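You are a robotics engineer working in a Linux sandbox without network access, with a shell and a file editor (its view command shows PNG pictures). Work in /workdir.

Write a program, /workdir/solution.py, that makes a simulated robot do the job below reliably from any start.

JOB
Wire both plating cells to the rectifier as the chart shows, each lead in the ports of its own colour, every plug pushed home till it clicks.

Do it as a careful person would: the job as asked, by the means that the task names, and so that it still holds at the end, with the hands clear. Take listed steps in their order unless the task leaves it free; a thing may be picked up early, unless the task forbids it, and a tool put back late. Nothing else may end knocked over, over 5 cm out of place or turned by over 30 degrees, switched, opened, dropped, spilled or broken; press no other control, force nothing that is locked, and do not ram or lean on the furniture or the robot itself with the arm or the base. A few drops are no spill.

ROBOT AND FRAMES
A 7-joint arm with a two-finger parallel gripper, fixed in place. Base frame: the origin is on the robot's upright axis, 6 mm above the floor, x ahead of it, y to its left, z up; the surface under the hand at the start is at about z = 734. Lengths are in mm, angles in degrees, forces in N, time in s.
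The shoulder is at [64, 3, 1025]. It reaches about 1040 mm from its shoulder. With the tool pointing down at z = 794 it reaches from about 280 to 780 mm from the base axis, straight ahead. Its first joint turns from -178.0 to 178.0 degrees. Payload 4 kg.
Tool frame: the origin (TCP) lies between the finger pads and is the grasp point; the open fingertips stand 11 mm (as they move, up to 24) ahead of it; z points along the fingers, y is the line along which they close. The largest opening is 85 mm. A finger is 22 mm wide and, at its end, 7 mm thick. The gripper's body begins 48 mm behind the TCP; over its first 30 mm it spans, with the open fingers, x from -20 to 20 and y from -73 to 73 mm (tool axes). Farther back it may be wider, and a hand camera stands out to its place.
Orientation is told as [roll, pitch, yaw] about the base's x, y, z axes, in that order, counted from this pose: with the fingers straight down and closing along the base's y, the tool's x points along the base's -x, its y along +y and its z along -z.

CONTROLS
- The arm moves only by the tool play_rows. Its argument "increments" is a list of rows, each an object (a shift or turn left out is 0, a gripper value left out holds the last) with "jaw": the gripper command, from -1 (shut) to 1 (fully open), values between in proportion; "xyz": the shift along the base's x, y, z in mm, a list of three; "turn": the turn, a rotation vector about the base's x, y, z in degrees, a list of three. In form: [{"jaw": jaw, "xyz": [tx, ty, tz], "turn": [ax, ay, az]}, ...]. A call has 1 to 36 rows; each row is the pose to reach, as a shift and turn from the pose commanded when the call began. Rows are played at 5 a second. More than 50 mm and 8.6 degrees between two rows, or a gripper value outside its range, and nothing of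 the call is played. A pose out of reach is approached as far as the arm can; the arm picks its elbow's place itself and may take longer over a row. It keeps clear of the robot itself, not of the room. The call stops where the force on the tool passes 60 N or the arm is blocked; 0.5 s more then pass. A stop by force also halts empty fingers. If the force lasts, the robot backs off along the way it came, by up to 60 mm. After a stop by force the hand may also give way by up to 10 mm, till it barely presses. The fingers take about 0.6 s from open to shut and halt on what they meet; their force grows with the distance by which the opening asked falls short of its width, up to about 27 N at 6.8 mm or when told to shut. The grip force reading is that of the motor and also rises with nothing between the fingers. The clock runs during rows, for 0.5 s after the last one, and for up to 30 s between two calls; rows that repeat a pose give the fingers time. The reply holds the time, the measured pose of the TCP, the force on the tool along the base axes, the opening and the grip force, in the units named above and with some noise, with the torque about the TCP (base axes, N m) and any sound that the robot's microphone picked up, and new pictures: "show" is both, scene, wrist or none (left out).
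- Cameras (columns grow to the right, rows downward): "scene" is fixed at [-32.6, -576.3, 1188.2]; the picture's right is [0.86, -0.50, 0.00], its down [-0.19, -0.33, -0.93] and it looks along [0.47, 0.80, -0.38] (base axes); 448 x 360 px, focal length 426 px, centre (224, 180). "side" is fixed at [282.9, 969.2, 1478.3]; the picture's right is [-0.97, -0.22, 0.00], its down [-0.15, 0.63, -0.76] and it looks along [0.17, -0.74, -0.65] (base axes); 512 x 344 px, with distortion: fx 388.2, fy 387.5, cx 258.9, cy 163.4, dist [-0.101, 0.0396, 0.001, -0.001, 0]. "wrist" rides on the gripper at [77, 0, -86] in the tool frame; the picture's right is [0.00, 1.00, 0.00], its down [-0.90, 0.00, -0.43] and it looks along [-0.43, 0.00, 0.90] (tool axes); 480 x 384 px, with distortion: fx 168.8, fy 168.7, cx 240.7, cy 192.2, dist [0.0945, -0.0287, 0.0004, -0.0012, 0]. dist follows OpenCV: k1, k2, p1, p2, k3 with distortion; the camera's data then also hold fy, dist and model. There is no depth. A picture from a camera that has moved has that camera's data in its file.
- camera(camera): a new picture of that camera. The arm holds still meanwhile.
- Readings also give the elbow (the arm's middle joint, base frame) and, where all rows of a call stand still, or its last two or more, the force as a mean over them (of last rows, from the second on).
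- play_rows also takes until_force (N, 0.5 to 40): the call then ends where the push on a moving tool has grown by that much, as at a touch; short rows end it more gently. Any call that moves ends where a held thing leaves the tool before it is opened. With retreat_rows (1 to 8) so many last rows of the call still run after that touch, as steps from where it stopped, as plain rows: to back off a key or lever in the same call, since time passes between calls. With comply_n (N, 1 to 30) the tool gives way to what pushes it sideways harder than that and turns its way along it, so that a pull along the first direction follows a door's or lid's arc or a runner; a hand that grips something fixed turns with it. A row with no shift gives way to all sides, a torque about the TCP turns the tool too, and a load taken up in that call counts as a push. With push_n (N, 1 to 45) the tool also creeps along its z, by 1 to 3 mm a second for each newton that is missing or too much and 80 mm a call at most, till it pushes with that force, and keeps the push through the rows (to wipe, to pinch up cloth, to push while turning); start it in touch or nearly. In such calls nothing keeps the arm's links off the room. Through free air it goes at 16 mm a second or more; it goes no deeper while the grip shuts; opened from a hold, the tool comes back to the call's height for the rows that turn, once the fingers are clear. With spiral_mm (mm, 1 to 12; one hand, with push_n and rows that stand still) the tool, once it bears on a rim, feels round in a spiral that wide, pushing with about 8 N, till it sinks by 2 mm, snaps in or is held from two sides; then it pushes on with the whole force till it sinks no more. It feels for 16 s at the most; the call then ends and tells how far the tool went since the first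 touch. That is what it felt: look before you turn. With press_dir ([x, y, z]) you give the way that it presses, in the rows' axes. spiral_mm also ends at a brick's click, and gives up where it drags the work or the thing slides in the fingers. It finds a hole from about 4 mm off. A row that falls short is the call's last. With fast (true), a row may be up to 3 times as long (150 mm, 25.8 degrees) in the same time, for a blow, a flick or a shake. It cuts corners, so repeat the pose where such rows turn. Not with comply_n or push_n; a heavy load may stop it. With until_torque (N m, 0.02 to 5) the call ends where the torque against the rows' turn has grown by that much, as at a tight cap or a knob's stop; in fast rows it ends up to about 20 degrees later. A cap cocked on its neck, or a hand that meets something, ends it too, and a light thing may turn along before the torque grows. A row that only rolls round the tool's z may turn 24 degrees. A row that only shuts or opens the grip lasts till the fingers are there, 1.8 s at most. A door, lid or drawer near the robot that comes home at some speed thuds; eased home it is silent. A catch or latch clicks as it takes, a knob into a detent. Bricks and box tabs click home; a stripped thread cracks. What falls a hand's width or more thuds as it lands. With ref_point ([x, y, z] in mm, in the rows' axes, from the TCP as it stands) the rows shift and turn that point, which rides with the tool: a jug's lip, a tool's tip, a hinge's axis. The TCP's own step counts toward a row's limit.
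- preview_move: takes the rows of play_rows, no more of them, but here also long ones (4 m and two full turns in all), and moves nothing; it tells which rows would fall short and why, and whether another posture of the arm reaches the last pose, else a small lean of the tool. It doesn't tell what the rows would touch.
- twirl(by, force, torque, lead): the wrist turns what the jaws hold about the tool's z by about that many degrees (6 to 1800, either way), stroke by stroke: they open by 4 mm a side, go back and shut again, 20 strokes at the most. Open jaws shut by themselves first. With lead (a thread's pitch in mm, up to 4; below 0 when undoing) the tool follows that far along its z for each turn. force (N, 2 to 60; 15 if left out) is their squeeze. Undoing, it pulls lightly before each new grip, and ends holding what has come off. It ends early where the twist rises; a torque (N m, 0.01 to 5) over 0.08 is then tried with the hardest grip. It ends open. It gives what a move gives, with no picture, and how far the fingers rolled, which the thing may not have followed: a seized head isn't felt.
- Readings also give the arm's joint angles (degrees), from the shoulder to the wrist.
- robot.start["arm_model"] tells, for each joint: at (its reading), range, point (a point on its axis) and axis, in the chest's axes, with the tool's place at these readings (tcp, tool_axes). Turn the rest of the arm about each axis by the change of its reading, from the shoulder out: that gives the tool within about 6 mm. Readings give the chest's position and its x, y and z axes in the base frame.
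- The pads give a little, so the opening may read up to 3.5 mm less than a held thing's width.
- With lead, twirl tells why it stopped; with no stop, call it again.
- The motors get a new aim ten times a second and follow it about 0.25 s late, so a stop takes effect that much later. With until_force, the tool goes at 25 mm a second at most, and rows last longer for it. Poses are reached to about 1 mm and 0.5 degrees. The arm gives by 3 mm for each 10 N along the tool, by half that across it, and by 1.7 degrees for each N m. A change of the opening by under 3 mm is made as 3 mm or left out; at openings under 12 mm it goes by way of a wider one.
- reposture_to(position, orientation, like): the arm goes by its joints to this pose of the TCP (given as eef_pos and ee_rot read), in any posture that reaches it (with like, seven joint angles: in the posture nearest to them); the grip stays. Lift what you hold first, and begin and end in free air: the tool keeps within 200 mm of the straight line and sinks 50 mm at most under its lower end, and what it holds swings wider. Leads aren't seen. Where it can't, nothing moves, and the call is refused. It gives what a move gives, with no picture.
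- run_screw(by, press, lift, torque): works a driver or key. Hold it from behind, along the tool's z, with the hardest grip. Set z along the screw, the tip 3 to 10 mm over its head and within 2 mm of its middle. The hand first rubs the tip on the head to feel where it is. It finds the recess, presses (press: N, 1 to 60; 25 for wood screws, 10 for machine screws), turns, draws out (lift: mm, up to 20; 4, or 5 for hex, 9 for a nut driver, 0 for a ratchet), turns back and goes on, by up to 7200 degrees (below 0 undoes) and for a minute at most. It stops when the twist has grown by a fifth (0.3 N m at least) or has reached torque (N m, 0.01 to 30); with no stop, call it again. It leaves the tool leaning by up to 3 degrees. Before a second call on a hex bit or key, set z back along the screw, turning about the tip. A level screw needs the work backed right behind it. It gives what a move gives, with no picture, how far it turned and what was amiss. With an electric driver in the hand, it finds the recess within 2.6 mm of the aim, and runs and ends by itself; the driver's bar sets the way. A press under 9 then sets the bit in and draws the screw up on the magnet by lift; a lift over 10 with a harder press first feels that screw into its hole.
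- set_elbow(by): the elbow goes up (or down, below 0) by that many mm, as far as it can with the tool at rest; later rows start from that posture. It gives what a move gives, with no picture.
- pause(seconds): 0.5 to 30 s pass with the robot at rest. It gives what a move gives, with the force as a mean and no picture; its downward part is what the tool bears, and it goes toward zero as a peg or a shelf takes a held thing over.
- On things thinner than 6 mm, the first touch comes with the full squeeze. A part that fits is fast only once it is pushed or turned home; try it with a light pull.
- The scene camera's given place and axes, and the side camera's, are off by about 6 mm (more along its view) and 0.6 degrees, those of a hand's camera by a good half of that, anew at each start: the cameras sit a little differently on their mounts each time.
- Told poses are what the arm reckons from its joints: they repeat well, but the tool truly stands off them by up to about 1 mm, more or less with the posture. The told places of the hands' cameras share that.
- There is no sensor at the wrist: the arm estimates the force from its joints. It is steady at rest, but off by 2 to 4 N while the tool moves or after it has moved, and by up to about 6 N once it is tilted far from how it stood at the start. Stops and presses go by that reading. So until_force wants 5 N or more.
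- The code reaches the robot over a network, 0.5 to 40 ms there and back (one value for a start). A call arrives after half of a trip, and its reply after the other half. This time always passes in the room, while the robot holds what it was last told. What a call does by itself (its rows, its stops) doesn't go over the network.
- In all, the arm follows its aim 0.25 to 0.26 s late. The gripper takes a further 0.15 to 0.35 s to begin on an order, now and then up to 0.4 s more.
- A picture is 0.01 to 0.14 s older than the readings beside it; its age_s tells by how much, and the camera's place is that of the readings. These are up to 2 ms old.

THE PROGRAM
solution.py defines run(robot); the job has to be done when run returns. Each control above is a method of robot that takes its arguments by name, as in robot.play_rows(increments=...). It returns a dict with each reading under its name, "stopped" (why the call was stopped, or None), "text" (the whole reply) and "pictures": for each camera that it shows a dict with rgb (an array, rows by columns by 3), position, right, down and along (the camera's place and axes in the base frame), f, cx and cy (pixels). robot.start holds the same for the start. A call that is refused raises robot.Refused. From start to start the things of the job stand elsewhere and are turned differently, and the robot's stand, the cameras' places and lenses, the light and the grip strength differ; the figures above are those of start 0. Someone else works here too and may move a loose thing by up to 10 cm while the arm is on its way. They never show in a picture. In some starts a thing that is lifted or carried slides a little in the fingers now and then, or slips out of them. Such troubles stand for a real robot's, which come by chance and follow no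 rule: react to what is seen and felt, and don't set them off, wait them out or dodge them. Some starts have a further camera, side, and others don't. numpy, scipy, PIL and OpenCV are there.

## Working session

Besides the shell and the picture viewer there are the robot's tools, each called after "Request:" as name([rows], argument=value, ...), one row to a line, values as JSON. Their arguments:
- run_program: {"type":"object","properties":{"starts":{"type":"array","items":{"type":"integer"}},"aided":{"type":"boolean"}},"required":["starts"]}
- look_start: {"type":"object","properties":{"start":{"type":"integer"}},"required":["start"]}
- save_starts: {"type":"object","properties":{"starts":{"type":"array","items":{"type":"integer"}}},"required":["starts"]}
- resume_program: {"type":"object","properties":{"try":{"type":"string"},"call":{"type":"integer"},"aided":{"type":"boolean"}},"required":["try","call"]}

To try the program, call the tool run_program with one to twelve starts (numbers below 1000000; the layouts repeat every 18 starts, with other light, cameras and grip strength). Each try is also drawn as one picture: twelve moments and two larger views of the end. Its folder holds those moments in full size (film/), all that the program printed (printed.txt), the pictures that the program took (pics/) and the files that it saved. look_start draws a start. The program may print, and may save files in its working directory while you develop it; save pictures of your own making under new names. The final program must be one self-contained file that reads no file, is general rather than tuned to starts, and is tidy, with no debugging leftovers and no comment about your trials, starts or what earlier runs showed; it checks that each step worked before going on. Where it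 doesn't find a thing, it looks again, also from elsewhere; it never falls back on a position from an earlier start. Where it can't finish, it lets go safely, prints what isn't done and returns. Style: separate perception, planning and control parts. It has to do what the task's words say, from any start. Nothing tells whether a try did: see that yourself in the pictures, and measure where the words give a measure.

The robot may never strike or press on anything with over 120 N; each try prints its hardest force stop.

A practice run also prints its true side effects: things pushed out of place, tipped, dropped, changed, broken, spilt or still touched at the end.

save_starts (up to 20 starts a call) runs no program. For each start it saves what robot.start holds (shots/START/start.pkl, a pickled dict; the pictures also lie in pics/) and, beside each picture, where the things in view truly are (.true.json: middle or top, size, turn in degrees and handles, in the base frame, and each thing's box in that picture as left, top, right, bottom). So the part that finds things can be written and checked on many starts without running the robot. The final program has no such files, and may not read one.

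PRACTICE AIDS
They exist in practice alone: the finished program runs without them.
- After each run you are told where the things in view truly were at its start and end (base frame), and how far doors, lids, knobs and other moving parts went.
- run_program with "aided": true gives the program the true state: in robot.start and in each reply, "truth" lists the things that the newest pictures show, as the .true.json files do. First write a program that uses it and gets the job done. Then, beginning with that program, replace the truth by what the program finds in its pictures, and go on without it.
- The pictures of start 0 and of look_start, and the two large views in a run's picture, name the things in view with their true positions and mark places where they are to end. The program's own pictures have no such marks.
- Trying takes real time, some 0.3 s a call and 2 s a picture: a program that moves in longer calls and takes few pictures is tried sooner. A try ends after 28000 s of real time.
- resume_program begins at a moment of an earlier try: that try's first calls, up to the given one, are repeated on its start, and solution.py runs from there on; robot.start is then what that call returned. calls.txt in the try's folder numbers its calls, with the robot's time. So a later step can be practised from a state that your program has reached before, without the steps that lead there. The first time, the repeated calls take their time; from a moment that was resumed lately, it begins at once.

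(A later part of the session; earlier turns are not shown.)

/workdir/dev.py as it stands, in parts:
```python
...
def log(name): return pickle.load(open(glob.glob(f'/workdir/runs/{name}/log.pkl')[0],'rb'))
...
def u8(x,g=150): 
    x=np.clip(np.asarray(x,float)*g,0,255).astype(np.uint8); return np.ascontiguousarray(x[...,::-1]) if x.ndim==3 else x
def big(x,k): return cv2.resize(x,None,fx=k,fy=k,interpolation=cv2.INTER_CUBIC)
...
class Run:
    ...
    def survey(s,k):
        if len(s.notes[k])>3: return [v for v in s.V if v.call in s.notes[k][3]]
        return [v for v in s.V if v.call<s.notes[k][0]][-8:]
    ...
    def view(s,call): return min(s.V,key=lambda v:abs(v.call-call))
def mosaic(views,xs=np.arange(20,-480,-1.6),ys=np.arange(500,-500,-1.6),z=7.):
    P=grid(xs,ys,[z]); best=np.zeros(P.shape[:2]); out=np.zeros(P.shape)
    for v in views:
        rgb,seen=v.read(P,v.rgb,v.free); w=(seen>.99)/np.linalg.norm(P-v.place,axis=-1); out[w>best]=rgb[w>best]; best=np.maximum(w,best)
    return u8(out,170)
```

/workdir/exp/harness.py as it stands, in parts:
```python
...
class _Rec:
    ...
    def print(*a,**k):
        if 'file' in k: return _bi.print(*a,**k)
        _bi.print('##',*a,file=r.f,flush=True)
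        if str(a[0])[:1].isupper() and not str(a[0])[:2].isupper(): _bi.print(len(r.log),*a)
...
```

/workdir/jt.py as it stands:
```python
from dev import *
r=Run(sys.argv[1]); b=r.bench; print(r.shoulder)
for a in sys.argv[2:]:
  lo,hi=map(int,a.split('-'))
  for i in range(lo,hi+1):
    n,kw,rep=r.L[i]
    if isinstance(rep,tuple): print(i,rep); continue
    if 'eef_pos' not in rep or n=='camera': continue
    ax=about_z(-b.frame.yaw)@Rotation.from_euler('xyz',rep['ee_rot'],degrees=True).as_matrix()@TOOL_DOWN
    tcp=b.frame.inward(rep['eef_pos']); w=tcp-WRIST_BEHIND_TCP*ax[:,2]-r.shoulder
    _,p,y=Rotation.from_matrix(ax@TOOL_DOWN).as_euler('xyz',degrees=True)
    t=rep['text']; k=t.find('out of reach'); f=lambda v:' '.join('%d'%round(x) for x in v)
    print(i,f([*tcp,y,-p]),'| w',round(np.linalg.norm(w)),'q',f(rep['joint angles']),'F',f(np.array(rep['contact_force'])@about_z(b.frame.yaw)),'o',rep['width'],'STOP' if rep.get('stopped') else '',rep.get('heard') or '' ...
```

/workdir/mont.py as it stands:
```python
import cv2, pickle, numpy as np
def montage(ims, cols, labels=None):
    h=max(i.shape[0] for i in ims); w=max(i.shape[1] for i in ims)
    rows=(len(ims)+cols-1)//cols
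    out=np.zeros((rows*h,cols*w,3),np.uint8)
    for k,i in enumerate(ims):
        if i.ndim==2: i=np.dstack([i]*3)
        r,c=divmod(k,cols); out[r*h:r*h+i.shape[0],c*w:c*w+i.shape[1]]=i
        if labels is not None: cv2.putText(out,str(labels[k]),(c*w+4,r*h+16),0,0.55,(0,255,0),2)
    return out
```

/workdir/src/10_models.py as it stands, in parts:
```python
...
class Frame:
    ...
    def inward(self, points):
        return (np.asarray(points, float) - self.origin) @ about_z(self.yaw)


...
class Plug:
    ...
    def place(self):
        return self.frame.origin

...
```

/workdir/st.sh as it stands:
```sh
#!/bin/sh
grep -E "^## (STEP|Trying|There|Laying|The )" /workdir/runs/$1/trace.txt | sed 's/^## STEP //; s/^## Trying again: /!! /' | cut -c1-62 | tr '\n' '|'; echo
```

Request:
run_program(starts=[54,55,56,58,61,62,63,64,65,66,67,70])

```text
start 54: the program ran to its end; ended at 1135 s after 593 calls; force stops 0; side effects: none; picture: runs/014_start54/film.png
truly, at the start (base frame, mm): black lead middle [263.0, 468.0, 745.0]; black plug middle [370.0, 526.0, 750.0], turned -80.0 degrees; black plug middle [383.0, 448.0, 750.0], turned -80.0 degrees; yellow lead middle [379.0, 481.0, 753.0]; yellow plug middle [492.0, 520.0, 750.0], turned -90.0 degrees; yellow plug middle [492.0, 440.0, 750.0], turned -90.0 degrees; red lead middle [449.0, 294.0, 746.0]; red plug middle [539.0, 377.0, 750.0], turned -67.0 degrees; red plug middle [570.0, 303.0, 750.0], turned -67.0 degrees; yellow lead middle [352.0, 288.0, 747.0]; yellow plug middle [474.0, 294.0, 750.0], turned -106.0 degrees; yellow plug middle [451.0, 217.0, 750.0], turned -106.0 degrees; black lead middle [442.0, 99.0, 746.0]; black plug middle [527.0, 187.0, 750.0], turned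 -63.0 degrees; black plug middle [563.0, 116.0, 750.0], turned -63.0 degrees; red lead middle [352.0, -153.0, 746.0]
truly, at the end (base frame, mm): black lead middle [493.0, 413.0, 773.0]; black plug middle [548.0, 543.0, 783.0], turned -90.0 degrees; black plug middle [628.0, 309.0, 783.0], turned -90.0 degrees; yellow lead middle [483.0, 407.0, 766.0]; yellow plug middle [549.0, 499.0, 783.0], turned -90.0 degrees; yellow plug middle [628.0, 349.0, 783.0], turned -90.0 degrees; red lead middle [488.0, 346.0, 762.0]; red plug middle [549.0, 455.0, 783.0], turned -90.0 degrees; red plug middle [628.0, 269.0, 783.0], turned -90.0 degrees; yellow lead middle [484.0, 104.0, 768.0]; yellow plug middle [629.0, 129.0, 783.0], turned -90.0 degrees; yellow plug middle [549.0, 23.0, 783.0], turned -90.0 degrees; black lead middle [496.0, 65.0, 764.0]; black plug middle [629.0, 169.0, 783.0], turned -90.0 degrees; black plug middle [548.0, -65.0, 783.0], turned -90.0 degrees; red lead middle [509.0, 103.0, 770.0]
83 Trying again: the lead could not be moved: stopped in row 26: the force on the tool changed by as much as was asked.
141 Trying again: the lead could not be moved: stopped in row 24: the force on the tool changed by as much as was asked.
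371 Trying again: the fingers came down on something.
594 Both cells are wired, and every plug clicked home.
steps 18 real 1690 cpu 259

start 55: the program ran to its end; ended at 819 s after 443 calls; force stops 0; side effects: none; picture: runs/014_start55/film.png
truly, at the start (base frame, mm): black lead middle [104.0, 517.0, 734.0]; black plug middle [153.0, 629.0, 738.0], turned -43.0 degrees; black plug middle [211.0, 574.0, 738.0], turned -43.0 degrees; yellow lead middle [198.0, 348.0, 734.0]; yellow plug middle [273.0, 444.0, 738.0], turned -57.0 degrees; yellow plug middle [316.0, 377.0, 738.0], turned -57.0 degrees; red lead middle [283.0, 439.0, 734.0]; red plug middle [396.0, 486.0, 738.0], turned -86.0 degrees; red plug middle [401.0, 406.0, 738.0], turned -86.0 degrees; yellow lead middle [423.0, 331.0, 734.0]; yellow plug middle [471.0, 443.0, 738.0], turned -42.0 degrees; yellow plug middle [530.0, 389.0, 738.0], turned -42.0 degrees; black lead middle [322.0, 195.0, 734.0]; black plug middle [404.0, 284.0, 738.0], turned -62.0 degrees; black plug middle [442.0, 213.0, 738.0], turned -62.0 degrees; red lead middle [510.0, 39.0, 734.0]
truly, at the end (base frame, mm): black lead middle [326.0, 530.0, 755.0]; black plug middle [294.0, 669.0, 771.0], turned -54.0 degrees; black plug middle [494.0, 524.0, 771.0], turned -55.0 degrees; yellow lead middle [322.0, 519.0, 754.0]; yellow plug middle [320.0, 633.0, 771.0], turned -55.0 degrees; yellow plug middle [472.0, 557.0, 771.0], turned -55.0 degrees; red lead middle [359.0, 473.0, 750.0]; red plug middle [346.0, 597.0, 771.0], turned -55.0 degrees; red plug middle [518.0, 491.0, 771.0], turned -55.0 degrees; yellow lead middle [496.0, 270.0, 750.0]; yellow plug middle [598.0, 377.0, 771.0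], turned -55.0 degrees; yellow plug middle [593.0, 244.0, 771.0], turned -55.0 degrees; black lead middle [525.0, 247.0, 757.0]; black plug middle [575.0, 409.0, 771.0], turned -55.0 degrees; black plug middle [644.0, 172.0, 771.0], turned -55.0 degrees; red lead middle [500.0, 282.0, 756.0]
444 Both cells are wired, and every plug clicked home.
steps 13 real 1404 cpu 168

start 56: the program ran to its end; ended at 901 s after 475 calls; force stops 0; side effects: none; picture: runs/014_start56/film.png
truly, at the start (base frame, mm): black lead middle [350.0, 510.0, 734.0]; black plug middle [467.0, 544.0, 738.0], turned -93.0 degrees; black plug middle [463.0, 464.0, 738.0], turned -93.0 degrees; yellow lead middle [378.0, 301.0, 734.0]; yellow plug middle [450.0, 399.0, 738.0], turned -56.0 degrees; yellow plug middle [495.0, 333.0, 738.0], turned -56.0 degrees; red lead middle [589.0, 172.0, 735.0]; red plug middle [579.0, 207.0, 738.0], turned -56.0 degrees; red plug middle [623.0, 140.0, 738.0], turned -56.0 degrees; yellow lead middle [425.0, 116.0, 734.0]; yellow plug middle [540.0, 158.0, 738.0], turned -89.0 degrees; yellow plug middle [541.0, 78.0, 738.0], turned -89.0 degrees; black lead middle [435.0, -42.0, 734.0]; black plug middle [543.0, 16.0, 738.0], turned -81.0 degrees; black plug middle [555.0, -63.0, 738.0], turned -81.0 degrees; red lead middle [445.0, -204.0, 734.0]
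truly, at the end (base frame, mm): black lead middle [516.0, 356.0, 756.0]; black plug middle [560.0, 491.0, 771.0], turned -85.0 degrees; black plug middle [657.0, 263.0, 771.0], turned -86.0 degrees; yellow lead middle [507.0, 347.0, 750.0]; yellow plug middle [563.0, 447.0, 771.0], turned -85.0 degrees; yellow plug middle [654.0, 303.0, 771.0], turned -86.0 degrees; red lead middle [588.0, 321.0, 767.0]; red plug middle [566.0, 403.0, 771.0], turned -86.0 degrees; red plug middle [660.0, 224.0, 771.0], turned -86.0 degrees; yellow lead middle [527.0, 42.0, 752.0]; yellow plug middle [670.0, 84.0, 771.0], turned -85.0 degrees; yellow plug middle [598.0, -28.0, 771.0], turned -86.0 degrees; black lead middle [542.0, 10.0, 752.0]; black plug middle [667.0, 124.0, 771.0], turned -85.0 degrees; black plug middle [604.0, -115.0, 771.0], turned -86.0 degrees; red lead middle [538.0, 52.0, 751.0]
476 Both cells are wired, and every plug clicked home.
steps 14 real 1411 cpu 182

start 58: the program ran to its end; ended at 960 s after 499 calls; force stops 0; side effects: none; picture: runs/014_start58/film.png
truly, at the start (base frame, mm): black lead middle [199.0, 438.0, 744.0]; black plug middle [307.0, 495.0, 753.0], turned -81.0 degrees; black plug middle [319.0, 416.0, 753.0], turned -81.0 degrees; yellow lead middle [460.0, 360.0, 749.0]; yellow plug middle [568.0, 416.0, 753.0], turned -82.0 degrees; yellow plug middle [580.0, 337.0, 753.0], turned -82.0 degrees; red lead middle [496.0, 286.0, 751.0]; red plug middle [598.0, 302.0, 753.0], turned -82.0 degrees; red plug middle [610.0, 223.0, 753.0], turned -82.0 degrees; yellow lead middle [409.0, 212.0, 749.0]; yellow plug middle [508.0, 283.0, 753.0], turned -73.0 degrees; yellow plug middle [531.0, 207.0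, 753.0], turned -73.0 degrees; black lead middle [411.0, 65.0, 749.0]; black plug middle [525.0, 110.0, 753.0], turned -88.0 degrees; black plug middle [528.0, 30.0, 753.0], turned -88.0 degrees; red lead middle [427.0, -128.0, 749.0]
truly, at the end (base frame, mm): black lead middle [464.0, 435.0, 773.0]; black plug middle [487.0, 575.0, 786.0], turned -77.0 degrees; black plug middle [618.0, 365.0, 786.0], turned -77.0 degrees; yellow lead middle [455.0, 429.0, 765.0]; yellow plug middle [497.0, 532.0, 786.0], turned -77.0 degrees; yellow plug middle [608.0, 404.0, 786.0], turned -77.0 degrees; red lead middle [471.0, 382.0, 766.0]; red plug middle [507.0, 489.0, 786.0], turned -77.0 degrees; red plug middle [627.0, 326.0, 786.0], turned -77.0 degrees; yellow lead middle [524.0, 130.0, 766.0]; yellow plug middle [659.0, 190.0, 786.0], turned -77.0 degrees; yellow plug middle [605.0, 68.0, 786.0], turned -77.0 degrees; black lead middle [544.0, 97.0, 766.0]; black plug middle [650.0, 228.0, 786.0], turned -77.0 degrees; black plug middle [625.0, -17.0, 786.0], turned -77.0 degrees; red lead middle [534.0, 139.0, 765.0]
264 Trying again: the fingers caught more than one thing.
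500 Both cells are wired, and every plug clicked home.
steps 15 real 1554 cpu 200

start 61: the program ran to its end; ended at 1105 s after 585 calls; force stops 0; side effects: none; picture: runs/014_start61/film.png
truly, at the start (base frame, mm): black lead middle [351.0, 410.0, 740.0]; black plug middle [471.0, 434.0, 744.0], turned -98.0 degrees; black plug middle [460.0, 355.0, 744.0], turned -98.0 degrees; yellow lead middle [329.0, 250.0, 740.0]; yellow plug middle [437.0, 306.0, 744.0], turned -82.0 degrees; yellow plug middle [449.0, 227.0, 744.0], turned -82.0 degrees; red lead middle [440.0, 200.0, 740.0]; red plug middle [565.0, 235.0, 744.0], turned -115.0 degrees; red plug middle [531.0, 163.0, 744.0], turned -115.0 degrees; yellow lead middle [414.0, -13.0, 740.0]; yellow plug middle [511.0, 60.0, 744.0], turned -72.0 degrees; yellow plug middle [536.0, -16.0, 744.0], turned -72.0 degrees; black lead middle [383.0, -180.0, 740.0]; black plug middle [450.0, -78.0, 744.0], turned -53.0 degrees; black plug middle [499.0, -141.0, 744.0], turned -52.0 degrees; red lead middle [445.0, -329.0, 740.0]
truly, at the end (base frame, mm): black lead middle [506.0, 260.0, 759.0]; black plug middle [552.0, 393.0, 777.0], turned -86.0 degrees; black plug middle [646.0, 165.0, 777.0], turned -87.0 degrees; yellow lead middle [496.0, 252.0, 759.0]; yellow plug middle [554.0, 349.0, 777.0], turned -86.0 degrees; yellow plug middle [643.0, 204.0, 777.0], turned -87.0 degrees; red lead middle [516.0, 173.0, 756.0]; red plug middle [557.0, 305.0, 777.0], turned -86.0 degrees; red plug middle [646.0, 124.0, 776.0], turned -86.0 degrees; yellow lead middle [515.0, -78.0, 755.0]; yellow plug middle [656.0, -15.0, 777.0], turned -86.0 degrees; yellow plug middle [583.0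, -126.0, 777.0], turned -87.0 degrees; black lead middle [528.0, -86.0, 755.0]; black plug middle [654.0, 25.0, 777.0], turned -86.0 degrees; black plug middle [588.0, -214.0, 777.0], turned -87.0 degrees; red lead middle [556.0, -52.0, 766.0]
511 Trying again: the lead could not be moved: stopped in row 8: the force on the tool changed by as much as was asked.
586 Both cells are wired, and every plug clicked home.
steps 17 real 1829 cpu 221

start 62: the program ran to its end; ended at 921 s after 506 calls; force stops 0; side effects: none; picture: runs/014_start62/film.png
truly, at the start (base frame, mm): black lead middle [395.0, 387.0, 743.0]; black plug middle [516.0, 403.0, 747.0], turned -102.0 degrees; black plug middle [499.0, 324.0, 747.0], turned -102.0 degrees; yellow lead middle [295.0, 292.0, 743.0]; yellow plug middle [417.0, 298.0, 747.0], turned -106.0 degrees; yellow plug middle [395.0, 221.0, 747.0], turned -106.0 degrees; red lead middle [448.0, 137.0, 747.0]; red plug middle [570.0, 145.0, 747.0], turned -108.0 degrees; red plug middle [545.0, 69.0, 747.0], turned -108.0 degrees; yellow lead middle [341.0, 139.0, 743.0]; yellow plug middle [458.0, 174.0, 747.0], turned -93.0 degrees; yellow plug middle [454.0, 94.0, 747.0], turned -93.0 degrees; black lead middle [381.0, -40.0, 744.0]; black plug middle [499.0, -6.0, 747.0], turned -94.0 degrees; black plug middle [493.0, -86.0, 747.0], turned -94.0 degrees; red lead middle [288.0, -58.0, 743.0]
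truly, at the end (base frame, mm): black lead middle [493.0, 309.0, 760.0]; black plug middle [551.0, 437.0, 780.0], turned -92.0 degrees; black plug middle [622.0, 200.0, 780.0], turned -92.0 degrees; yellow lead middle [482.0, 302.0, 760.0]; yellow plug middle [549.0, 393.0, 780.0], turned -92.0 degrees; yellow plug middle [624.0, 240.0, 780.0], turned -92.0 degrees; red lead middle [484.0, 239.0, 760.0]; red plug middle [548.0, 349.0, 780.0], turned -92.0 degrees; red plug middle [620.0, 160.0, 780.0], turned -92.0 degrees; yellow lead middle [468.0, -4.0, 761.0]; yellow plug middle [614.0, 20.0, 780.0], turned -92.0 degrees; yellow plug middle [530.0, -82.0, 780.0], turned -92.0 degrees; black lead middle [479.0, -38.0, 760.0]; black plug middle [616.0, 60.0, 780.0], turned -92.0 degrees; black plug middle [526.0, -170.0, 780.0], turned -92.0 degrees; red lead middle [480.0, 4.0, 760.0]
507 Both cells are wired, and every plug clicked home.
steps 15 real 1430 cpu 200

start 63: the program ran to its end; ended at 861 s after 467 calls; force stops 0; side effects: none; picture: runs/014_start63/film.png
truly, at the start (base frame, mm): black lead middle [75.0, 577.0, 738.0]; black plug middle [179.0, 641.0, 742.0], turned -78.0 degrees; black plug middle [196.0, 563.0, 742.0], turned -78.0 degrees; yellow lead middle [262.0, 407.0, 738.0]; yellow plug middle [348.0, 493.0, 742.0], turned -65.0 degrees; yellow plug middle [383.0, 420.0, 742.0], turned -65.0 degrees; red lead middle [382.0, 300.0, 738.0]; red plug middle [446.0, 403.0, 742.0], turned -51.0 degrees; red plug middle [497.0, 341.0, 742.0], turned -51.0 degrees; yellow lead middle [275.0, 193.0, 738.0]; yellow plug middle [342.0, 296.0, 742.0], turned -51.0 degrees; yellow plug middle [389.0, 232.0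, 742.0], turned -47.0 degrees; black lead middle [352.0, 146.0, 739.0]; black plug middle [448.0, 219.0, 742.0], turned -74.0 degrees; black plug middle [476.0, 144.0, 742.0], turned -72.0 degrees; red lead middle [496.0, -43.0, 738.0]
truly, at the end (base frame, mm): black lead middle [291.0, 486.0, 762.0]; black plug middle [269.0, 626.0, 775.0], turned -59.0 degrees; black plug middle [460.0, 467.0, 775.0], turned -59.0 degrees; yellow lead middle [288.0, 474.0, 755.0]; yellow plug middle [293.0, 589.0, 775.0], turned -59.0 degrees; yellow plug middle [439.0, 502.0, 775.0], turned -59.0 degrees; red lead middle [323.0, 423.0, 755.0]; red plug middle [316.0, 551.0, 775.0], turned -58.0 degrees; red plug middle [480.0, 433.0, 775.0], turned -59.0 degrees; yellow lead middle [441.0, 220.0, 755.0]; yellow plug middle [551.0, 312.0, 775.0], turned -59.0 degrees; yellow plug middle [539.0, 181.0, 775.0], turned -59.0 degrees; black lead middle [470.0, 190.0, 759.0]; black plug middle [532.0, 347.0, 775.0], turned -59.0 degrees; black plug middle [584.0, 106.0, 775.0], turned -59.0 degrees; red lead middle [482.0, 243.0, 770.0]
468 Both cells are wired, and every plug clicked home.
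steps 13 real 1443 cpu 170

start 64: the program ran to its end; ended at 865 s after 451 calls; force stops 0; side effects: none; picture: runs/014_start64/film.png
truly, at the start (base frame, mm): black lead middle [122.0, 603.0, 736.0]; black plug middle [150.0, 720.0, 740.0], turned -31.0 degrees; black plug middle [217.0, 681.0, 740.0], turned -37.0 degrees; yellow lead middle [154.0, 551.0, 739.0]; yellow plug middle [247.0, 621.0, 740.0], turned -75.0 degrees; yellow plug middle [279.0, 557.0, 740.0], turned -71.0 degrees; red lead middle [223.0, 495.0, 736.0]; red plug middle [339.0, 534.0, 740.0], turned -91.0 degrees; red plug middle [338.0, 454.0, 740.0], turned -91.0 degrees; yellow lead middle [358.0, 404.0, 736.0]; yellow plug middle [474.0, 444.0, 740.0], turned -91.0 degrees; yellow plug middle [472.0, 364.0, 740.0], turned -91.0 degrees; black lead middle [397.0, 171.0, 737.0]; black plug middle [457.0, 282.0, 740.0], turned -43.0 degrees; black plug middle [506.0, 217.0, 740.0], turned -47.0 degrees; red lead middle [475.0, 134.0, 736.0]
truly, at the end (base frame, mm): black lead middle [301.0, 567.0, 757.0]; black plug middle [267.0, 705.0, 772.0], turned -54.0 degrees; black plug middle [470.0, 564.0, 772.0], turned -54.0 degrees; yellow lead middle [296.0, 555.0, 755.0]; yellow plug middle [293.0, 670.0, 773.0], turned -54.0 degrees; yellow plug middle [445.0, 596.0, 772.0], turned -54.0 degrees; red lead middle [336.0, 510.0, 752.0]; red plug middle [319.0, 634.0, 772.0], turned -53.0 degrees; red plug middle [494.0, 532.0, 772.0], turned -54.0 degrees; yellow lead middle [476.0, 310.0, 753.0]; yellow plug middle [577.0, 419.0, 773.0], turned -54.0 degrees; yellow plug middle [575.0, 286.0, 772.0], turned -54.0 degrees; black lead middle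 [507.0, 289.0, 753.0]; black plug middle [553.0, 451.0, 773.0], turned -54.0 degrees; black plug middle [626.0, 215.0, 772.0], turned -54.0 degrees; red lead middle [482.0, 323.0, 753.0]
452 Both cells are wired, and every plug clicked home.
steps 13 real 1431 cpu 180

start 65: the program ran to its end; ended at 877 s after 467 calls; force stops 0; side effects: none; picture: runs/014_start65/film.png
truly, at the start (base frame, mm): black lead middle [141.0, 567.0, 750.0]; black plug middle [224.0, 655.0, 754.0], turned -63.0 degrees; black plug middle [261.0, 584.0, 754.0], turned -63.0 degrees; yellow lead middle [193.0, 437.0, 751.0]; yellow plug middle [271.0, 531.0, 754.0], turned -59.0 degrees; yellow plug middle [312.0, 462.0, 754.0], turned -59.0 degrees; red lead middle [298.0, 475.0, 750.0]; red plug middle [352.0, 585.0, 754.0], turned -46.0 degrees; red plug middle [409.0, 527.0, 754.0], turned -46.0 degrees; yellow lead middle [337.0, 356.0, 750.0]; yellow plug middle [390.0, 465.0, 754.0], turned -45.0 degrees; yellow plug middle [447.0, 409.0, 754.0], turned -45.0 degrees; black lead middle [337.0, 213.0, 750.0]; black plug middle [439.0, 280.0, 754.0], turned -76.0 degrees; black plug middle [459.0, 203.0, 754.0], turned -76.0 degrees; red lead middle [482.0, 61.0, 750.0]
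truly, at the end (base frame, mm): black lead middle [272.0, 573.0, 769.0]; black plug middle [232.0, 708.0, 787.0], turned -51.0 degrees; black plug middle [441.0, 577.0, 787.0], turned -52.0 degrees; yellow lead middle [269.0, 561.0, 768.0]; yellow plug middle [260.0, 675.0, 787.0], turned -51.0 degrees; yellow plug middle [416.0, 608.0, 787.0], turned -51.0 degrees; red lead middle [310.0, 518.0, 765.0]; red plug middle [288.0, 641.0, 787.0], turned -51.0 degrees; red plug middle [465.0, 545.0, 787.0], turned -51.0 degrees; yellow lead middle [459.0, 322.0, 767.0]; yellow plug middle [553.0, 436.0, 787.0], turned -51.0 degrees; yellow plug middle [557.0, 303.0, 787.0], turned -51.0 degrees; black lead middle [488.0, 303.0, 772.0]; black plug middle [528.0, 467.0, 787.0], turned -51.0 degrees; black plug middle [612.0, 235.0, 787.0], turned -52.0 degrees; red lead middle [461.0, 335.0, 772.0]
468 Both cells are wired, and every plug clicked home.
steps 14 real 1364 cpu 191

start 66: the program ran to its end; ended at 1061 s after 570 calls; force stops 0; side effects: none; picture: runs/014_start66/film.png
truly, at the start (base frame, mm): black lead middle [418.0, 555.0, 747.0]; black plug middle [528.0, 606.0, 751.0], turned -84.0 degrees; black plug middle [537.0, 527.0, 751.0], turned -84.0 degrees; yellow lead middle [248.0, 188.0, 747.0]; yellow plug middle [335.0, 273.0, 751.0], turned -65.0 degrees; yellow plug middle [370.0, 201.0, 751.0], turned -65.0 degrees; red lead middle [390.0, 230.0, 749.0]; red plug middle [498.0, 291.0, 751.0], turned -83.0 degrees; red plug middle [509.0, 212.0, 751.0], turned -83.0 degrees; yellow lead middle [443.0, 106.0, 747.0]; yellow plug middle [564.0, 119.0, 751.0], turned -103.0 degrees; yellow plug middle [546.0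, 41.0, 751.0], turned -103.0 degrees; black lead middle [395.0, -63.0, 747.0]; black plug middle [509.0, -20.0, 751.0], turned -89.0 degrees; black plug middle [511.0, -100.0, 751.0], turned -89.0 degrees; red lead middle [378.0, -247.0, 747.0]
truly, at the end (base frame, mm): black lead middle [492.0, 310.0, 781.0]; black plug middle [487.0, 440.0, 784.0], turned -82.0 degrees; black plug middle [592.0, 217.0, 784.0], turned -83.0 degrees; yellow lead middle [439.0, 295.0, 762.0]; yellow plug middle [491.0, 396.0, 784.0], turned -83.0 degrees; yellow plug middle [588.0, 257.0, 784.0], turned -84.0 degrees; red lead middle [451.0, 232.0, 764.0]; red plug middle [496.0, 352.0, 784.0], turned -83.0 degrees; red plug middle [598.0, 177.0, 784.0], turned -84.0 degrees; yellow lead middle [473.0, -6.0, 764.0]; yellow plug middle [614.0, 38.0, 784.0], turned -83.0 degrees; yellow plug middle [547.0, -76.0, 784.0], turned -84.0 degrees; black lead middle [489.0, -43.0, 764.0]; black plug middle [609.0, 78.0, 784.0], turned -83.0 degrees; black plug middle [557.0, -164.0, 784.0], turned -84.0 degrees; red lead middle [482.0, 0.0, 770.0]
497 Trying again: the lead could not be moved: stopped in row 6: the force on the tool changed by as much as was asked.
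571 Both cells are wired, and every plug clicked home.
steps 17 real 1658 cpu 211

start 67: the program ran to its end; ended at 1251 s after 682 calls; force stops 0; side effects: none; picture: runs/014_start67/film.png
truly, at the start (base frame, mm): black lead middle [471.0, 513.0, 740.0]; black plug middle [563.0, 593.0, 744.0], turned -68.0 degrees; black plug middle [592.0, 519.0, 744.0], turned -68.0 degrees; yellow lead middle [361.0, 354.0, 740.0]; yellow plug middle [479.0, 384.0, 744.0], turned -95.0 degrees; yellow plug middle [472.0, 305.0, 744.0], turned -95.0 degrees; red lead middle [351.0, 216.0, 740.0]; red plug middle [467.0, 253.0, 744.0], turned -91.0 degrees; red plug middle [466.0, 173.0, 744.0], turned -91.0 degrees; yellow lead middle [432.0, 114.0, 740.0]; yellow plug middle [540.0, 175.0, 744.0], turned -82.0 degrees; yellow plug middle [551.0, 96.0, 744.0], turned -82.0 degrees; black lead middle [433.0, 19.0, 740.0]; black plug middle [550.0, 52.0, 744.0], turned -93.0 degrees; black plug middle [545.0, -28.0, 744.0], turned -93.0 degrees; red lead middle [438.0, -139.0, 740.0]
truly, at the end (base frame, mm): black lead middle [516.0, 312.0, 767.0]; black plug middle [532.0, 443.0, 777.0], turned -83.0 degrees; black plug middle [638.0, 221.0, 777.0], turned -84.0 degrees; yellow lead middle [511.0, 275.0, 761.0]; yellow plug middle [537.0, 399.0, 777.0], turned -82.0 degrees; yellow plug middle [634.0, 260.0, 777.0], turned -83.0 degrees; red lead middle [510.0, 227.0, 758.0]; red plug middle [542.0, 356.0, 777.0], turned -83.0 degrees; red plug middle [642.0, 181.0, 777.0], turned -83.0 degrees; yellow lead middle [518.0, -11.0, 757.0]; yellow plug middle [659.0, 42.0, 777.0], turned -83.0 degrees; yellow plug middle [593.0, -73.0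, 777.0], turned -83.0 degrees; black lead middle [536.0, -31.0, 762.0]; black plug middle [656.0, 81.0, 777.0], turned -83.0 degrees; black plug middle [603.0, -160.0, 777.0], turned -83.0 degrees; red lead middle [529.0, 0.0, 760.0]
476 Trying again: the fingers stand 19.1 mm apart, which is not a plug's width.
498 Trying again: the fingers stand 19.1 mm apart, which is not a plug's width.
520 Trying again: the fingers caught more than one thing.
542 Trying again: the fingers caught more than one thing.
564 Trying again: the fingers caught more than one thing.
586 Trying again: the fingers caught more than one thing.
608 Trying again: the fingers caught more than one thing.
683 Both cells are wired, and every plug clicked home.
steps 23 real 1793 cpu 241

start 70: the program ran to its end; ended at 907 s after 471 calls; force stops 0; side effects: none; picture: runs/014_start70/film.png
truly, at the start (base frame, mm): black lead middle [201.0, 605.0, 733.0]; black plug middle [242.0, 720.0, 737.0], turned -39.0 degrees; black plug middle [305.0, 670.0, 737.0], turned -39.0 degrees; yellow lead middle [377.0, 416.0, 733.0]; yellow plug middle [449.0, 514.0, 737.0], turned -54.0 degrees; yellow plug middle [494.0, 448.0, 737.0], turned -56.0 degrees; red lead middle [276.0, 383.0, 734.0]; red plug middle [363.0, 469.0, 737.0], turned -64.0 degrees; red plug middle [397.0, 397.0, 738.0], turned -65.0 degrees; yellow lead middle [397.0, 281.0, 735.0]; yellow plug middle [481.0, 377.0, 737.0], turned -57.0 degrees; yellow plug middle [510.0, 303.0, 737.0], turned -57.0 degrees; black lead middle [410.0, 186.0, 734.0]; black plug middle [502.0, 246.0, 737.0], turned -83.0 degrees; black plug middle [540.0, 177.0, 737.0], turned -76.0 degrees; red lead middle [571.0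, -61.0, 733.0]
truly, at the end (base frame, mm): black lead middle [353.0, 493.0, 754.0]; black plug middle [328.0, 632.0, 770.0], turned -58.0 degrees; black plug middle [521.0, 478.0, 770.0], turned -58.0 degrees; yellow lead middle [347.0, 479.0, 753.0]; yellow plug middle [350.0, 594.0, 770.0], turned -57.0 degrees; yellow plug middle [499.0, 511.0, 770.0], turned -58.0 degrees; red lead middle [382.0, 432.0, 749.0]; red plug middle [374.0, 557.0, 770.0], turned -57.0 degrees; red plug middle [542.0, 443.0, 770.0], turned -58.0 degrees; yellow lead middle [532.0, 241.0, 759.0]; yellow plug middle [616.0, 325.0, 770.0], turned -58.0 degrees; yellow plug middle [606.0, 193.0, 770.0], turned -58.0 degrees; black lead middle [545.0, 196.0, 752.0]; black plug middle [596.0, 359.0, 770.0], turned -57.0 degrees; black plug middle [654.0, 119.0, 770.0], turned -58.0 degrees; red lead middle [516.0, 236.0, 750.0]
472 Both cells are wired, and every plug clicked home.
steps 14 real 1462 cpu 182
```

```bash
cd /workdir && for a in "014_start61 >30" "014_start67 >30" "013_start49 >-70" "013_start43 >30"; do set -- $a; echo == $a; awk -v p="$2" '/^## STEP/{on=(index($0,")" p)>0)} on&&/^## (STEP|probe|push)/' runs/$1/trace.txt | cut -c1-110; done; for s in 54 58 61 66 67; do echo $s; ./st.sh 014_start$s; done; grep -c "'pop" runs/014_*/trace.txt | tr '\n' ' '
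```

```text
== 014_start61 >30
## STEP 0 r(-129,76,-28)>30L-230
## probe (0, 0) [ 9.2  0.1 -0.6] [-10.2  -1.6   0.7]
## push [ 0.9 -0.1  0.2] [-13.3  -2.2   2.5] False
## push [1.6 0.1 0.3] [-16.9  -1.4   1.9] False
## push [ 5.5 -0.3  0.2] [-15.9  -0.9   1.7] True
## STEP 12 b(-169,332,81)>303
## probe (0, 0) [ 6.6 -0.3  0.1] [-14.3  -3.6   4.9]
## push [ 0.6 -0.   0.4] [-15.3  -3.8   4.6] False
## push [ 1.1 -0.2  0.6] [-17.9  -3.    3.9] False
## push [ 5.3 -0.3  0.7] [-15.3  -1.9   3.1] True
== 014_start67 >30
## STEP 11 r(-165,4,-43)>30
## probe (0, 0) [10.4  0.6  0.1] [-7.5  0.6  3.2]
## push [ 2.5 -0.2  0.1] [-6.5 -0.3  4.2] True
## STEP 12 b(-48,446,14)>304L-300
## probe (0, 0) [ 7.7  0.2 -0.3] [-9.9 -3.8  3.3]
## push [0.9 0.1 0.2] [-16.1  -3.8   3.9] False
## push [ 1.5 -0.3  0.5] [-19.9  -3.4   2.9] False
## push [ 5.4 -0.4  0.4] [-14.1  -2.4   3.2] True
== 013_start49 >-70
## STEP 23 b(-190,-39,67)>-70
## probe (0, 0) [-0.2 -0.1  0.2] [-0.1  1.   0.6]
## probe (0, 2) [ 0.2 -0.2  1.9] [ 0.5 -0.4  2.2]
## probe (0, -2) [-0.2 -0.1 -2.7] [ 0.7 -1.8 -0.7]
## probe (2, 1) [-0.4  2.9  0.7] [ 0.4 -3.1  0.3]
## probe (-2, 1) [-0.1 -2.4  0.6] [-1.9  0.4  0.1]
## probe (0, 4) [4.5 0.4 2.8] [-1.7 -2.  -2. ]
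## push [-0.1 -0.2 -0.2] [-10.4  -0.7   0. ] False
## push [ 0.1 -0.3  0. ] [-16.6  -0.2   1.5] False
## push [ 0.4 -0.3  0.1] [-23.   -1.1   3.3] False
## push [ 0.5 -0.3  0.3] [-30.4  -1.7   3.7] False
## push [ 0.7 -0.6  0.3] [-35.3  -2.3   3.9] False
## push [ 0.8 -0.5  0.5] [-35.6  -2.7   3.3] False
## push [ 1.1 -0.4  0.6] [-36.9  -3.4   4.8] False
## push [ 1.5 -0.4  0.8] [-36.7  -4.6   4.4] False
## push [ 1.8 -0.3  1. ] [-37.7  -4.7   4.8] False
## push [ 2.  -0.3  1.2] [-39.   -5.9   4.1] False
## push [ 2.3 -0.7  1.5] [-39.5  -5.9   5. ] False
## push [ 2.6 -0.7  1.7] [-40.2  -7.2   4.4] False
## push [ 0.5 -0.1  0.1] [-6.4 -0.7  1.3] False
## push [ 2.4 -0.3  0.4] [-8.3 -3.7  1.3] False
## push [ 4.9 -0.7  0.6] [-10.7  -1.9   0.7] False
## push [ 5.5 -0.2  1.1] [-17.8  -2.    3. ] False
## push [ 5.7 -0.2  1.3] [-21.6  -1.    3.5] False
## push [12.2  0.1  2.4] [-16.4   1.5   1.7] True
== 013_start43 >30
## STEP 1 r(-129,77,-28)>30
## probe (0, 0) [ 9.8  0.2 -0. ] [-6.7 -0.8  1.1]
## push [1.4 0.1 0.2] [-10.8   1.4   3.3] False
## push [ 5.1  0.5 -0.1] [-9.8  0.1  4.2] True
## STEP 10 b(-179,337,58)>304
## probe (0, 0) [ 8.  -0.4  0.1] [-9.3 -2.6  0.8]
## push [0.7 0.2 0.1] [-13.5  -2.7   4. ] False
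## push [1.5 0.1 0.4] [-15.6  -2.9   2.4] False
## push [2.3 0.3 0.6] [-17.4  -3.8   1.5] False
## push [5.3 0.1 0.5] [-17.3  -1.4   0.8] True
54
0 b(-118,-53,25)>-70L-230|1 b(-71,-130,8)>-304 g36/-4/1|!! the lead could not be moved: stopped in row 26: the force o|2 r(-194,-321,17)>-260|3 b(-67,-131,5)>-304 g36/-9/1|!! the lead could not be moved: stopped in row 24: the force o|4 SHIFT b(-65,-130,5)k0(-90,-133,5)>(-159,-183,+45) g38/0/1|5 b(-123,-174,-7)>-304|6 r(-166,-398,-24)>-30|7 y(-194,-21,-16)>-216|8 y(-153,201,0)>110L-230|9 r(-105,135,23)>216|10 SHIFT b(-240,176,1)k0(-250,176,1)>(-259,261,+45) g0/0/1|!! the fingers came down on something.|11 SHIFT b(-243,174,-4)k0(-270,176,175)>(-284,47,-45) g-25/0/1|12 y(-162,281,65)>260|13 SHIFT y(-166,38,59)k2(-194,-8,60)>(-180,-51,-45) g0/0/0|14 r(-60,12,-28)>30|15 y(-126,-36,26)>-110|16 b(-259,21,-50)>70|17 b(-265,281,101)>304|
58
0 y(-61,51,-5)>110L-300|1 SHIFT y(-63,133,-53)k3(-124,199,-37)>(-207,216,+45) g38/0/0|2 y(-113,218,6)>260|3 r(-53,11,-8)>216|4 b(-179,-233,-11)>-303|5 y(-138,-64,3)>-215L-230|6 r(-81,-40,-12)>30|7 SHIFT y(-100,70,58)k0(-100,70,58)>(-169,20,+0) g0/0/1|!! the fingers caught more than one thing.|8 SHIFT y(-99,70,56)k2(-130,25,56)>(-213,7,+0) g0/0/0|9 b(-161,-155,25)>-70|10 y(-183,46,67)>-110|11 r(-209,-307,10)>-30L-230|12 r(-214,-282,-85)>-259|13 b(-295,190,-5)>70|14 b(-267,276,103)>304|
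61
0 r(-129,76,-28)>30L-230|1 r(-134,139,29)>215|2 b(-224,-162,34)>-70|3 SHIFT r(-158,-328,24)k0(-158,-328,24)>(-128,-361,+0) g0/0/1|4 SHIFT y(-137,-105,14)k0(-137,-105,14)>(-242,-28,+0) g0/0/1|5 r(-123,-400,25)>-259|6 r(-129,-350,-49)>-30|7 SHIFT b(-117,-144,-30)k2(-165,-116,-30)>(-248,-134,+0) g0/0/|8 b(-222,-185,-62)>-303|9 y(-215,223,4)>259L-230|10 y(-204,139,-34)>110|11 b(-189,272,-12)>70|12 b(-169,332,81)>303|13 y(-149,-67,56)>-215|14 SHIFT y(-170,38,54)k0(-165,46,54)>(-248,28,+0) g0/0/1|!! the lead could not be moved: stopped in row 8: the force on|15 SHIFT y(-172,39,59)k2(-198,-8,61)>(-281,-25,+0) g0/0/0|16 y(-255,17,78)>-110|
66
0 r(-100,74,0)>30|1 r(-102,154,17)>215|2 SHIFT r(-204,-272,31)k0(-204,-272,31)>(-248,-263,+0) g0/0/1|3 b(-133,-233,-5)>-303|4 y(-83,-96,-19)>-215|5 b(-125,-155,15)>-70|6 y(-59,-27,22)>-110|7 r(-162,-341,30)>-259L-230|8 SHIFT r(-174,-208,29)k2(-221,-236,32)>(-305,-254,+0) g0/0/0|9 r(-262,-210,56)>-30|10 y(-265,154,18)>259|11 SHIFT y(-190,95,-5)k0(-180,94,-5)>(-95,94,+0) g0/0/1|12 y(-106,96,-19)>110|13 b(-36,463,0)>303L-230|14 SHIFT b(-126,353,60)k0(-126,357,85)>(-251,140,-135) g-12/0/|15 SHIFT b(-177,280,41)k2(-215,240,57)>(-259,231,+45) g0/0/0|!! the lead could not be moved: stopped in row 6: the force on|16 b(-240,169,-26)>70D g28/-9/1|
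67
0 y(-119,-43,1)>-216|1 SHIFT b(-124,-85,-10)k0(-124,-85,-10)>(-94,-118,+0) g0/0/1|2 r(-137,-287,-31)>-30|3 r(-178,-307,-77)>-260|4 b(-93,-118,-11)>-70|5 b(-112,-182,-7)>-304 g28/-4/1|6 y(-122,22,48)>-110|7 y(-172,174,-11)>110|8 SHIFT r(-183,123,-7)k0(-183,123,-7)>(-96,26,+0) g0/0/1|9 y(-144,255,59)>260|10 r(-120,38,-44)>216|11 r(-165,4,-43)>30|12 b(-48,446,14)>304L-300|13 SHIFT b(-137,343,68)k0(-152,323,43)>(-235,305,-90) g38/0/1|14 b(-193,312,25)>70|!! the fingers stand 19.1 mm apart, which is not a plug's widt|15 b(-193,313,25)>70 g12/-4/1|!! the fingers stand 19.1 mm apart, which is not a plug's widt|16 SHIFT b(-194,314,26)k0(-210,306,26)>(-196,349,+0) g0/0/1|!! the fingers caught more than one thing.|17 SHIFT b(-194,315,26)k0(-177,323,26)>(-164,366,+0) g0/0/1|!! the fingers caught more than one thing.|18 SHIFT b(-194,316,27)k0(-210,308,27)>(-196,351,+0) g0/0/1|!! the fingers caught more than one thing.|19 SHIFT b(-194,317,27)k0(-179,325,27)>(-165,368,+0) g0/0/1|!! the fingers caught more than one thing.|20 SHIFT b(-195,317,28)k0(-195,317,28)>(-181,360,+0) g0/0/1|!! the fingers caught more than one thing.|21 SHIFT b(-196,319,28)k2(-230,284,103)>(-274,275,+0) g0/0/0|22 b(-262,327,88)>70|
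runs/014_start54/trace.txt:0 runs/014_start55/trace.txt:0 runs/014_start56/trace.txt:0 runs/014_start58/trace.txt:0 runs/014_start61/trace.txt:0 runs/014_start62/trace.txt:0 runs/014_start63/trace.txt:0 runs/014_start64/trace.txt:0 runs/014_start65/trace.txt:0 runs/014_start66/trace.txt:0 runs/014_start67/trace.txt:0 runs/014_start70/trace.txt:0 
```

```bash
cd /workdir && cat > t14.py <<'E'
from dev import *
for d in sorted(glob.glob('runs/%s_*'%sys.argv[1])):
    r=Run(d[5:]); b=r.bench; H={}; rect=None
    for v in r.V:
        for t in v.truth or []:
            if 'rectifier' in t['name'] and rect is None: rect=t
            if 'plug' in t['name']:
                c=b.frame.inward(t['centre']); p=min(b.ports,key=lambda p:np.linalg.norm(p.place-c))
                if np.linalg.norm((c-p.place)[1:])<6: H.setdefault(round(p.place[1]),[]).append((c-p.place)[0])
    if d.endswith('18'): print(t)
    print(d[-2:],' '.join('%d:%.1f'%(y,h[-1])+('(%.1f)'%h[0] if np.ptp(h)>.3 else '') for y,h in sorted(H.items())))
E
python t14.py 012; grep -h "heard" runs/014_start61/trace.txt | sed 's/.*heard/heard/' | sort | uniq -c; python - <<'E'
from dev import *
L=log('013_start49')
print([l for l in L[535][2]['text'].split('\n') if 'heard' in l or 'pop' in l])
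E
```

```text
{'name': 'red lead', 'centre': [496.0, 107.0, 761.0], 'corners': [[514.0, 180.0, 760.0], [470.0, 16.0, 763.0], [524.0, -21.0, 781.0], [603.0, 209.0, 781.0]], 'top_z': 781.0}
18 -304:-12.8 -216:-11.6 -110:-12.4 -70:-13.3 30:-12.0 70:-13.0 110:-11.9 216:-13.6 260:-13.5 304:-12.4
20 -304:-12.2 -216:-12.8 -110:-12.6 -70:-13.6 30:-12.2 70:-13.3 110:-12.4 260:-12.5 304:-12.2
22 -304:-11.7 -216:-11.8 -110:-11.2 -70:-11.3 30:-11.4(-10.4) 70:-11.3 110:-11.2 216:-11.8 304:-10.9
23 -304:-12.0(-11.2) -216:-11.7 -110:-12.2 -70:-12.0(-12.8) 30:-12.1 70:-12.7 110:-11.8 216:-12.7 260:-12.2 304:-11.8
24 -304:-12.6 -216:-13.3 -110:-12.6 -70:-12.4 30:-13.3 70:-13.0 110:-12.8 216:-13.4 260:-14.2 304:-13.1
25 -304:-13.6 -216:-12.3 -110:-14.1 -70:-12.7 30:-13.7 70:-12.3 110:-12.9 216:-12.8 260:-13.1 304:-12.4
26 -304:-12.8 -216:-12.6 -110:-12.8 -70:-13.6 30:-12.9 70:-13.6 110:-12.4 216:-12.9 260:-12.9 304:-12.8
27 -304:-12.9 -216:-12.6 -110:-12.8(-13.7) -70:-12.3(-11.8) 30:-12.3 70:-11.8(-11.3) 110:-11.7 216:-11.5 260:-11.5 304:-11.5
28 -303:-9.4 -215:-10.7 -110:-10.2 -70:-9.2 30:-10.2 70:-9.2(-9.8) 110:-9.6 216:-9.9 260:-10.1 304:-11.1
29 -304:-12.0 -216:-13.2 -110:-12.5 -70:-12.6 30:-12.4 70:-12.6(-13.2) 110:-12.7 216:-12.1(-12.9) 260:-12.7 304:-12.5
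30 -304:-13.9 -216:-13.6 -110:-13.5 -70:-13.8 30:-13.2 70:-14.5 110:-13.8 216:-12.8 260:-12.7 304:-13.6
32 -304:-11.7 -216:-12.4 -110:-12.0 -70:-12.5 30:-12.8 70:-13.3 110:-12.8 216:-12.7 260:-12.1 304:-12.4
      2 heard': 'snap', 'stops so far': 1}
     10 heard': 'snap'}
['heard: pop']
```

```bash
cd /workdir && python jt.py 014_start54 79-82 138-140; python jt.py 014_start67 472-475 517-519 605-607; python - <<'E'
from dev import *
ims=[];labs=[]
for name,calls in (('014_start54',[77]),('014_start67',[472,494])):
    r=Run(name)
    for c in calls:
        v=r.view(c); ims.append(big(u8(v.rgb,170)[60:300,120:360],2)); labs.append(f'{name} {v.call}')
r=Run('014_start67')
for k in (13,14,20): ims.append(mosaic(r.survey(k),np.arange(-60,-300,-.5),np.arange(420,180,-.5))); labs.append(k)
cv2.imwrite('v/a.png',montage(ims,3,labs))
E
```

```text
[-577.38 -243.3   281.53]
79 -89 -134 28 8 36 | w 319 q -28 70 -67 129 -51 -65 -108 F 0 -1 1 o 23.9   
80 -90 -134 28 8 36 | w 318 q -28 70 -67 129 -51 -65 -108 F 1 -1 1 o 14.1   
81 -108 -182 84 7 36 | w 294 q -40 61 -73 134 -59 -58 -103 F -1 0 1 o 14.1 STOP  
82 -94 -148 83 8 36 | w 317 q -32 61 -72 130 -62 -60 -103 F 0 0 2 o 14.1   
138 -90 -134 26 5 36 | w 321 q -30 88 -85 129 -52 -88 -96 F 1 1 1 o 14.1   
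139 -108 -181 82 4 36 | w 297 q -39 82 -92 133 -62 -86 -92 F -1 3 -1 o 14.1 STOP  
140 -94 -150 81 4 36 | w 318 q -32 81 -91 129 -61 -88 -95 F 0 -1 0 o 14.1   
[-615.77  -86.38  287.49]
473 -204 308 72 26 20 | w 478 q 22 55 -56 100 -101 -52 -82 F 2 -3 0 o 24.6   
474 -204 308 27 26 20 | w 473 q 23 60 -53 101 -94 -49 -87 F 2 -1 1 o 24.6   
475 -204 308 27 26 20 | w 471 q 23 60 -53 102 -94 -49 -88 F 2 -3 -1 o 19.1   
517 -210 307 70 26 0 | w 572 q 19 73 -78 79 -109 -82 -62 F 2 1 0 o 23.8   
518 -210 307 25 26 0 | w 566 q 19 77 -76 80 -105 -79 -63 F 2 -1 -1 o 23.8   
519 -210 307 25 26 0 | w 566 q 19 77 -76 80 -105 -79 -63 F 2 -1 -1 o 18.7   
605 -196 318 70 29 0 | w 590 q 20 74 -78 74 -108 -84 -56 F 1 -1 0 o 23.8   
606 -196 318 25 29 0 | w 585 q 20 78 -76 76 -105 -80 -58 F 3 -1 0 o 23.8   
607 -195 318 25 29 0 | w 585 q 20 78 -76 76 -105 -80 -58 F 3 -1 1 o 18.7   
```

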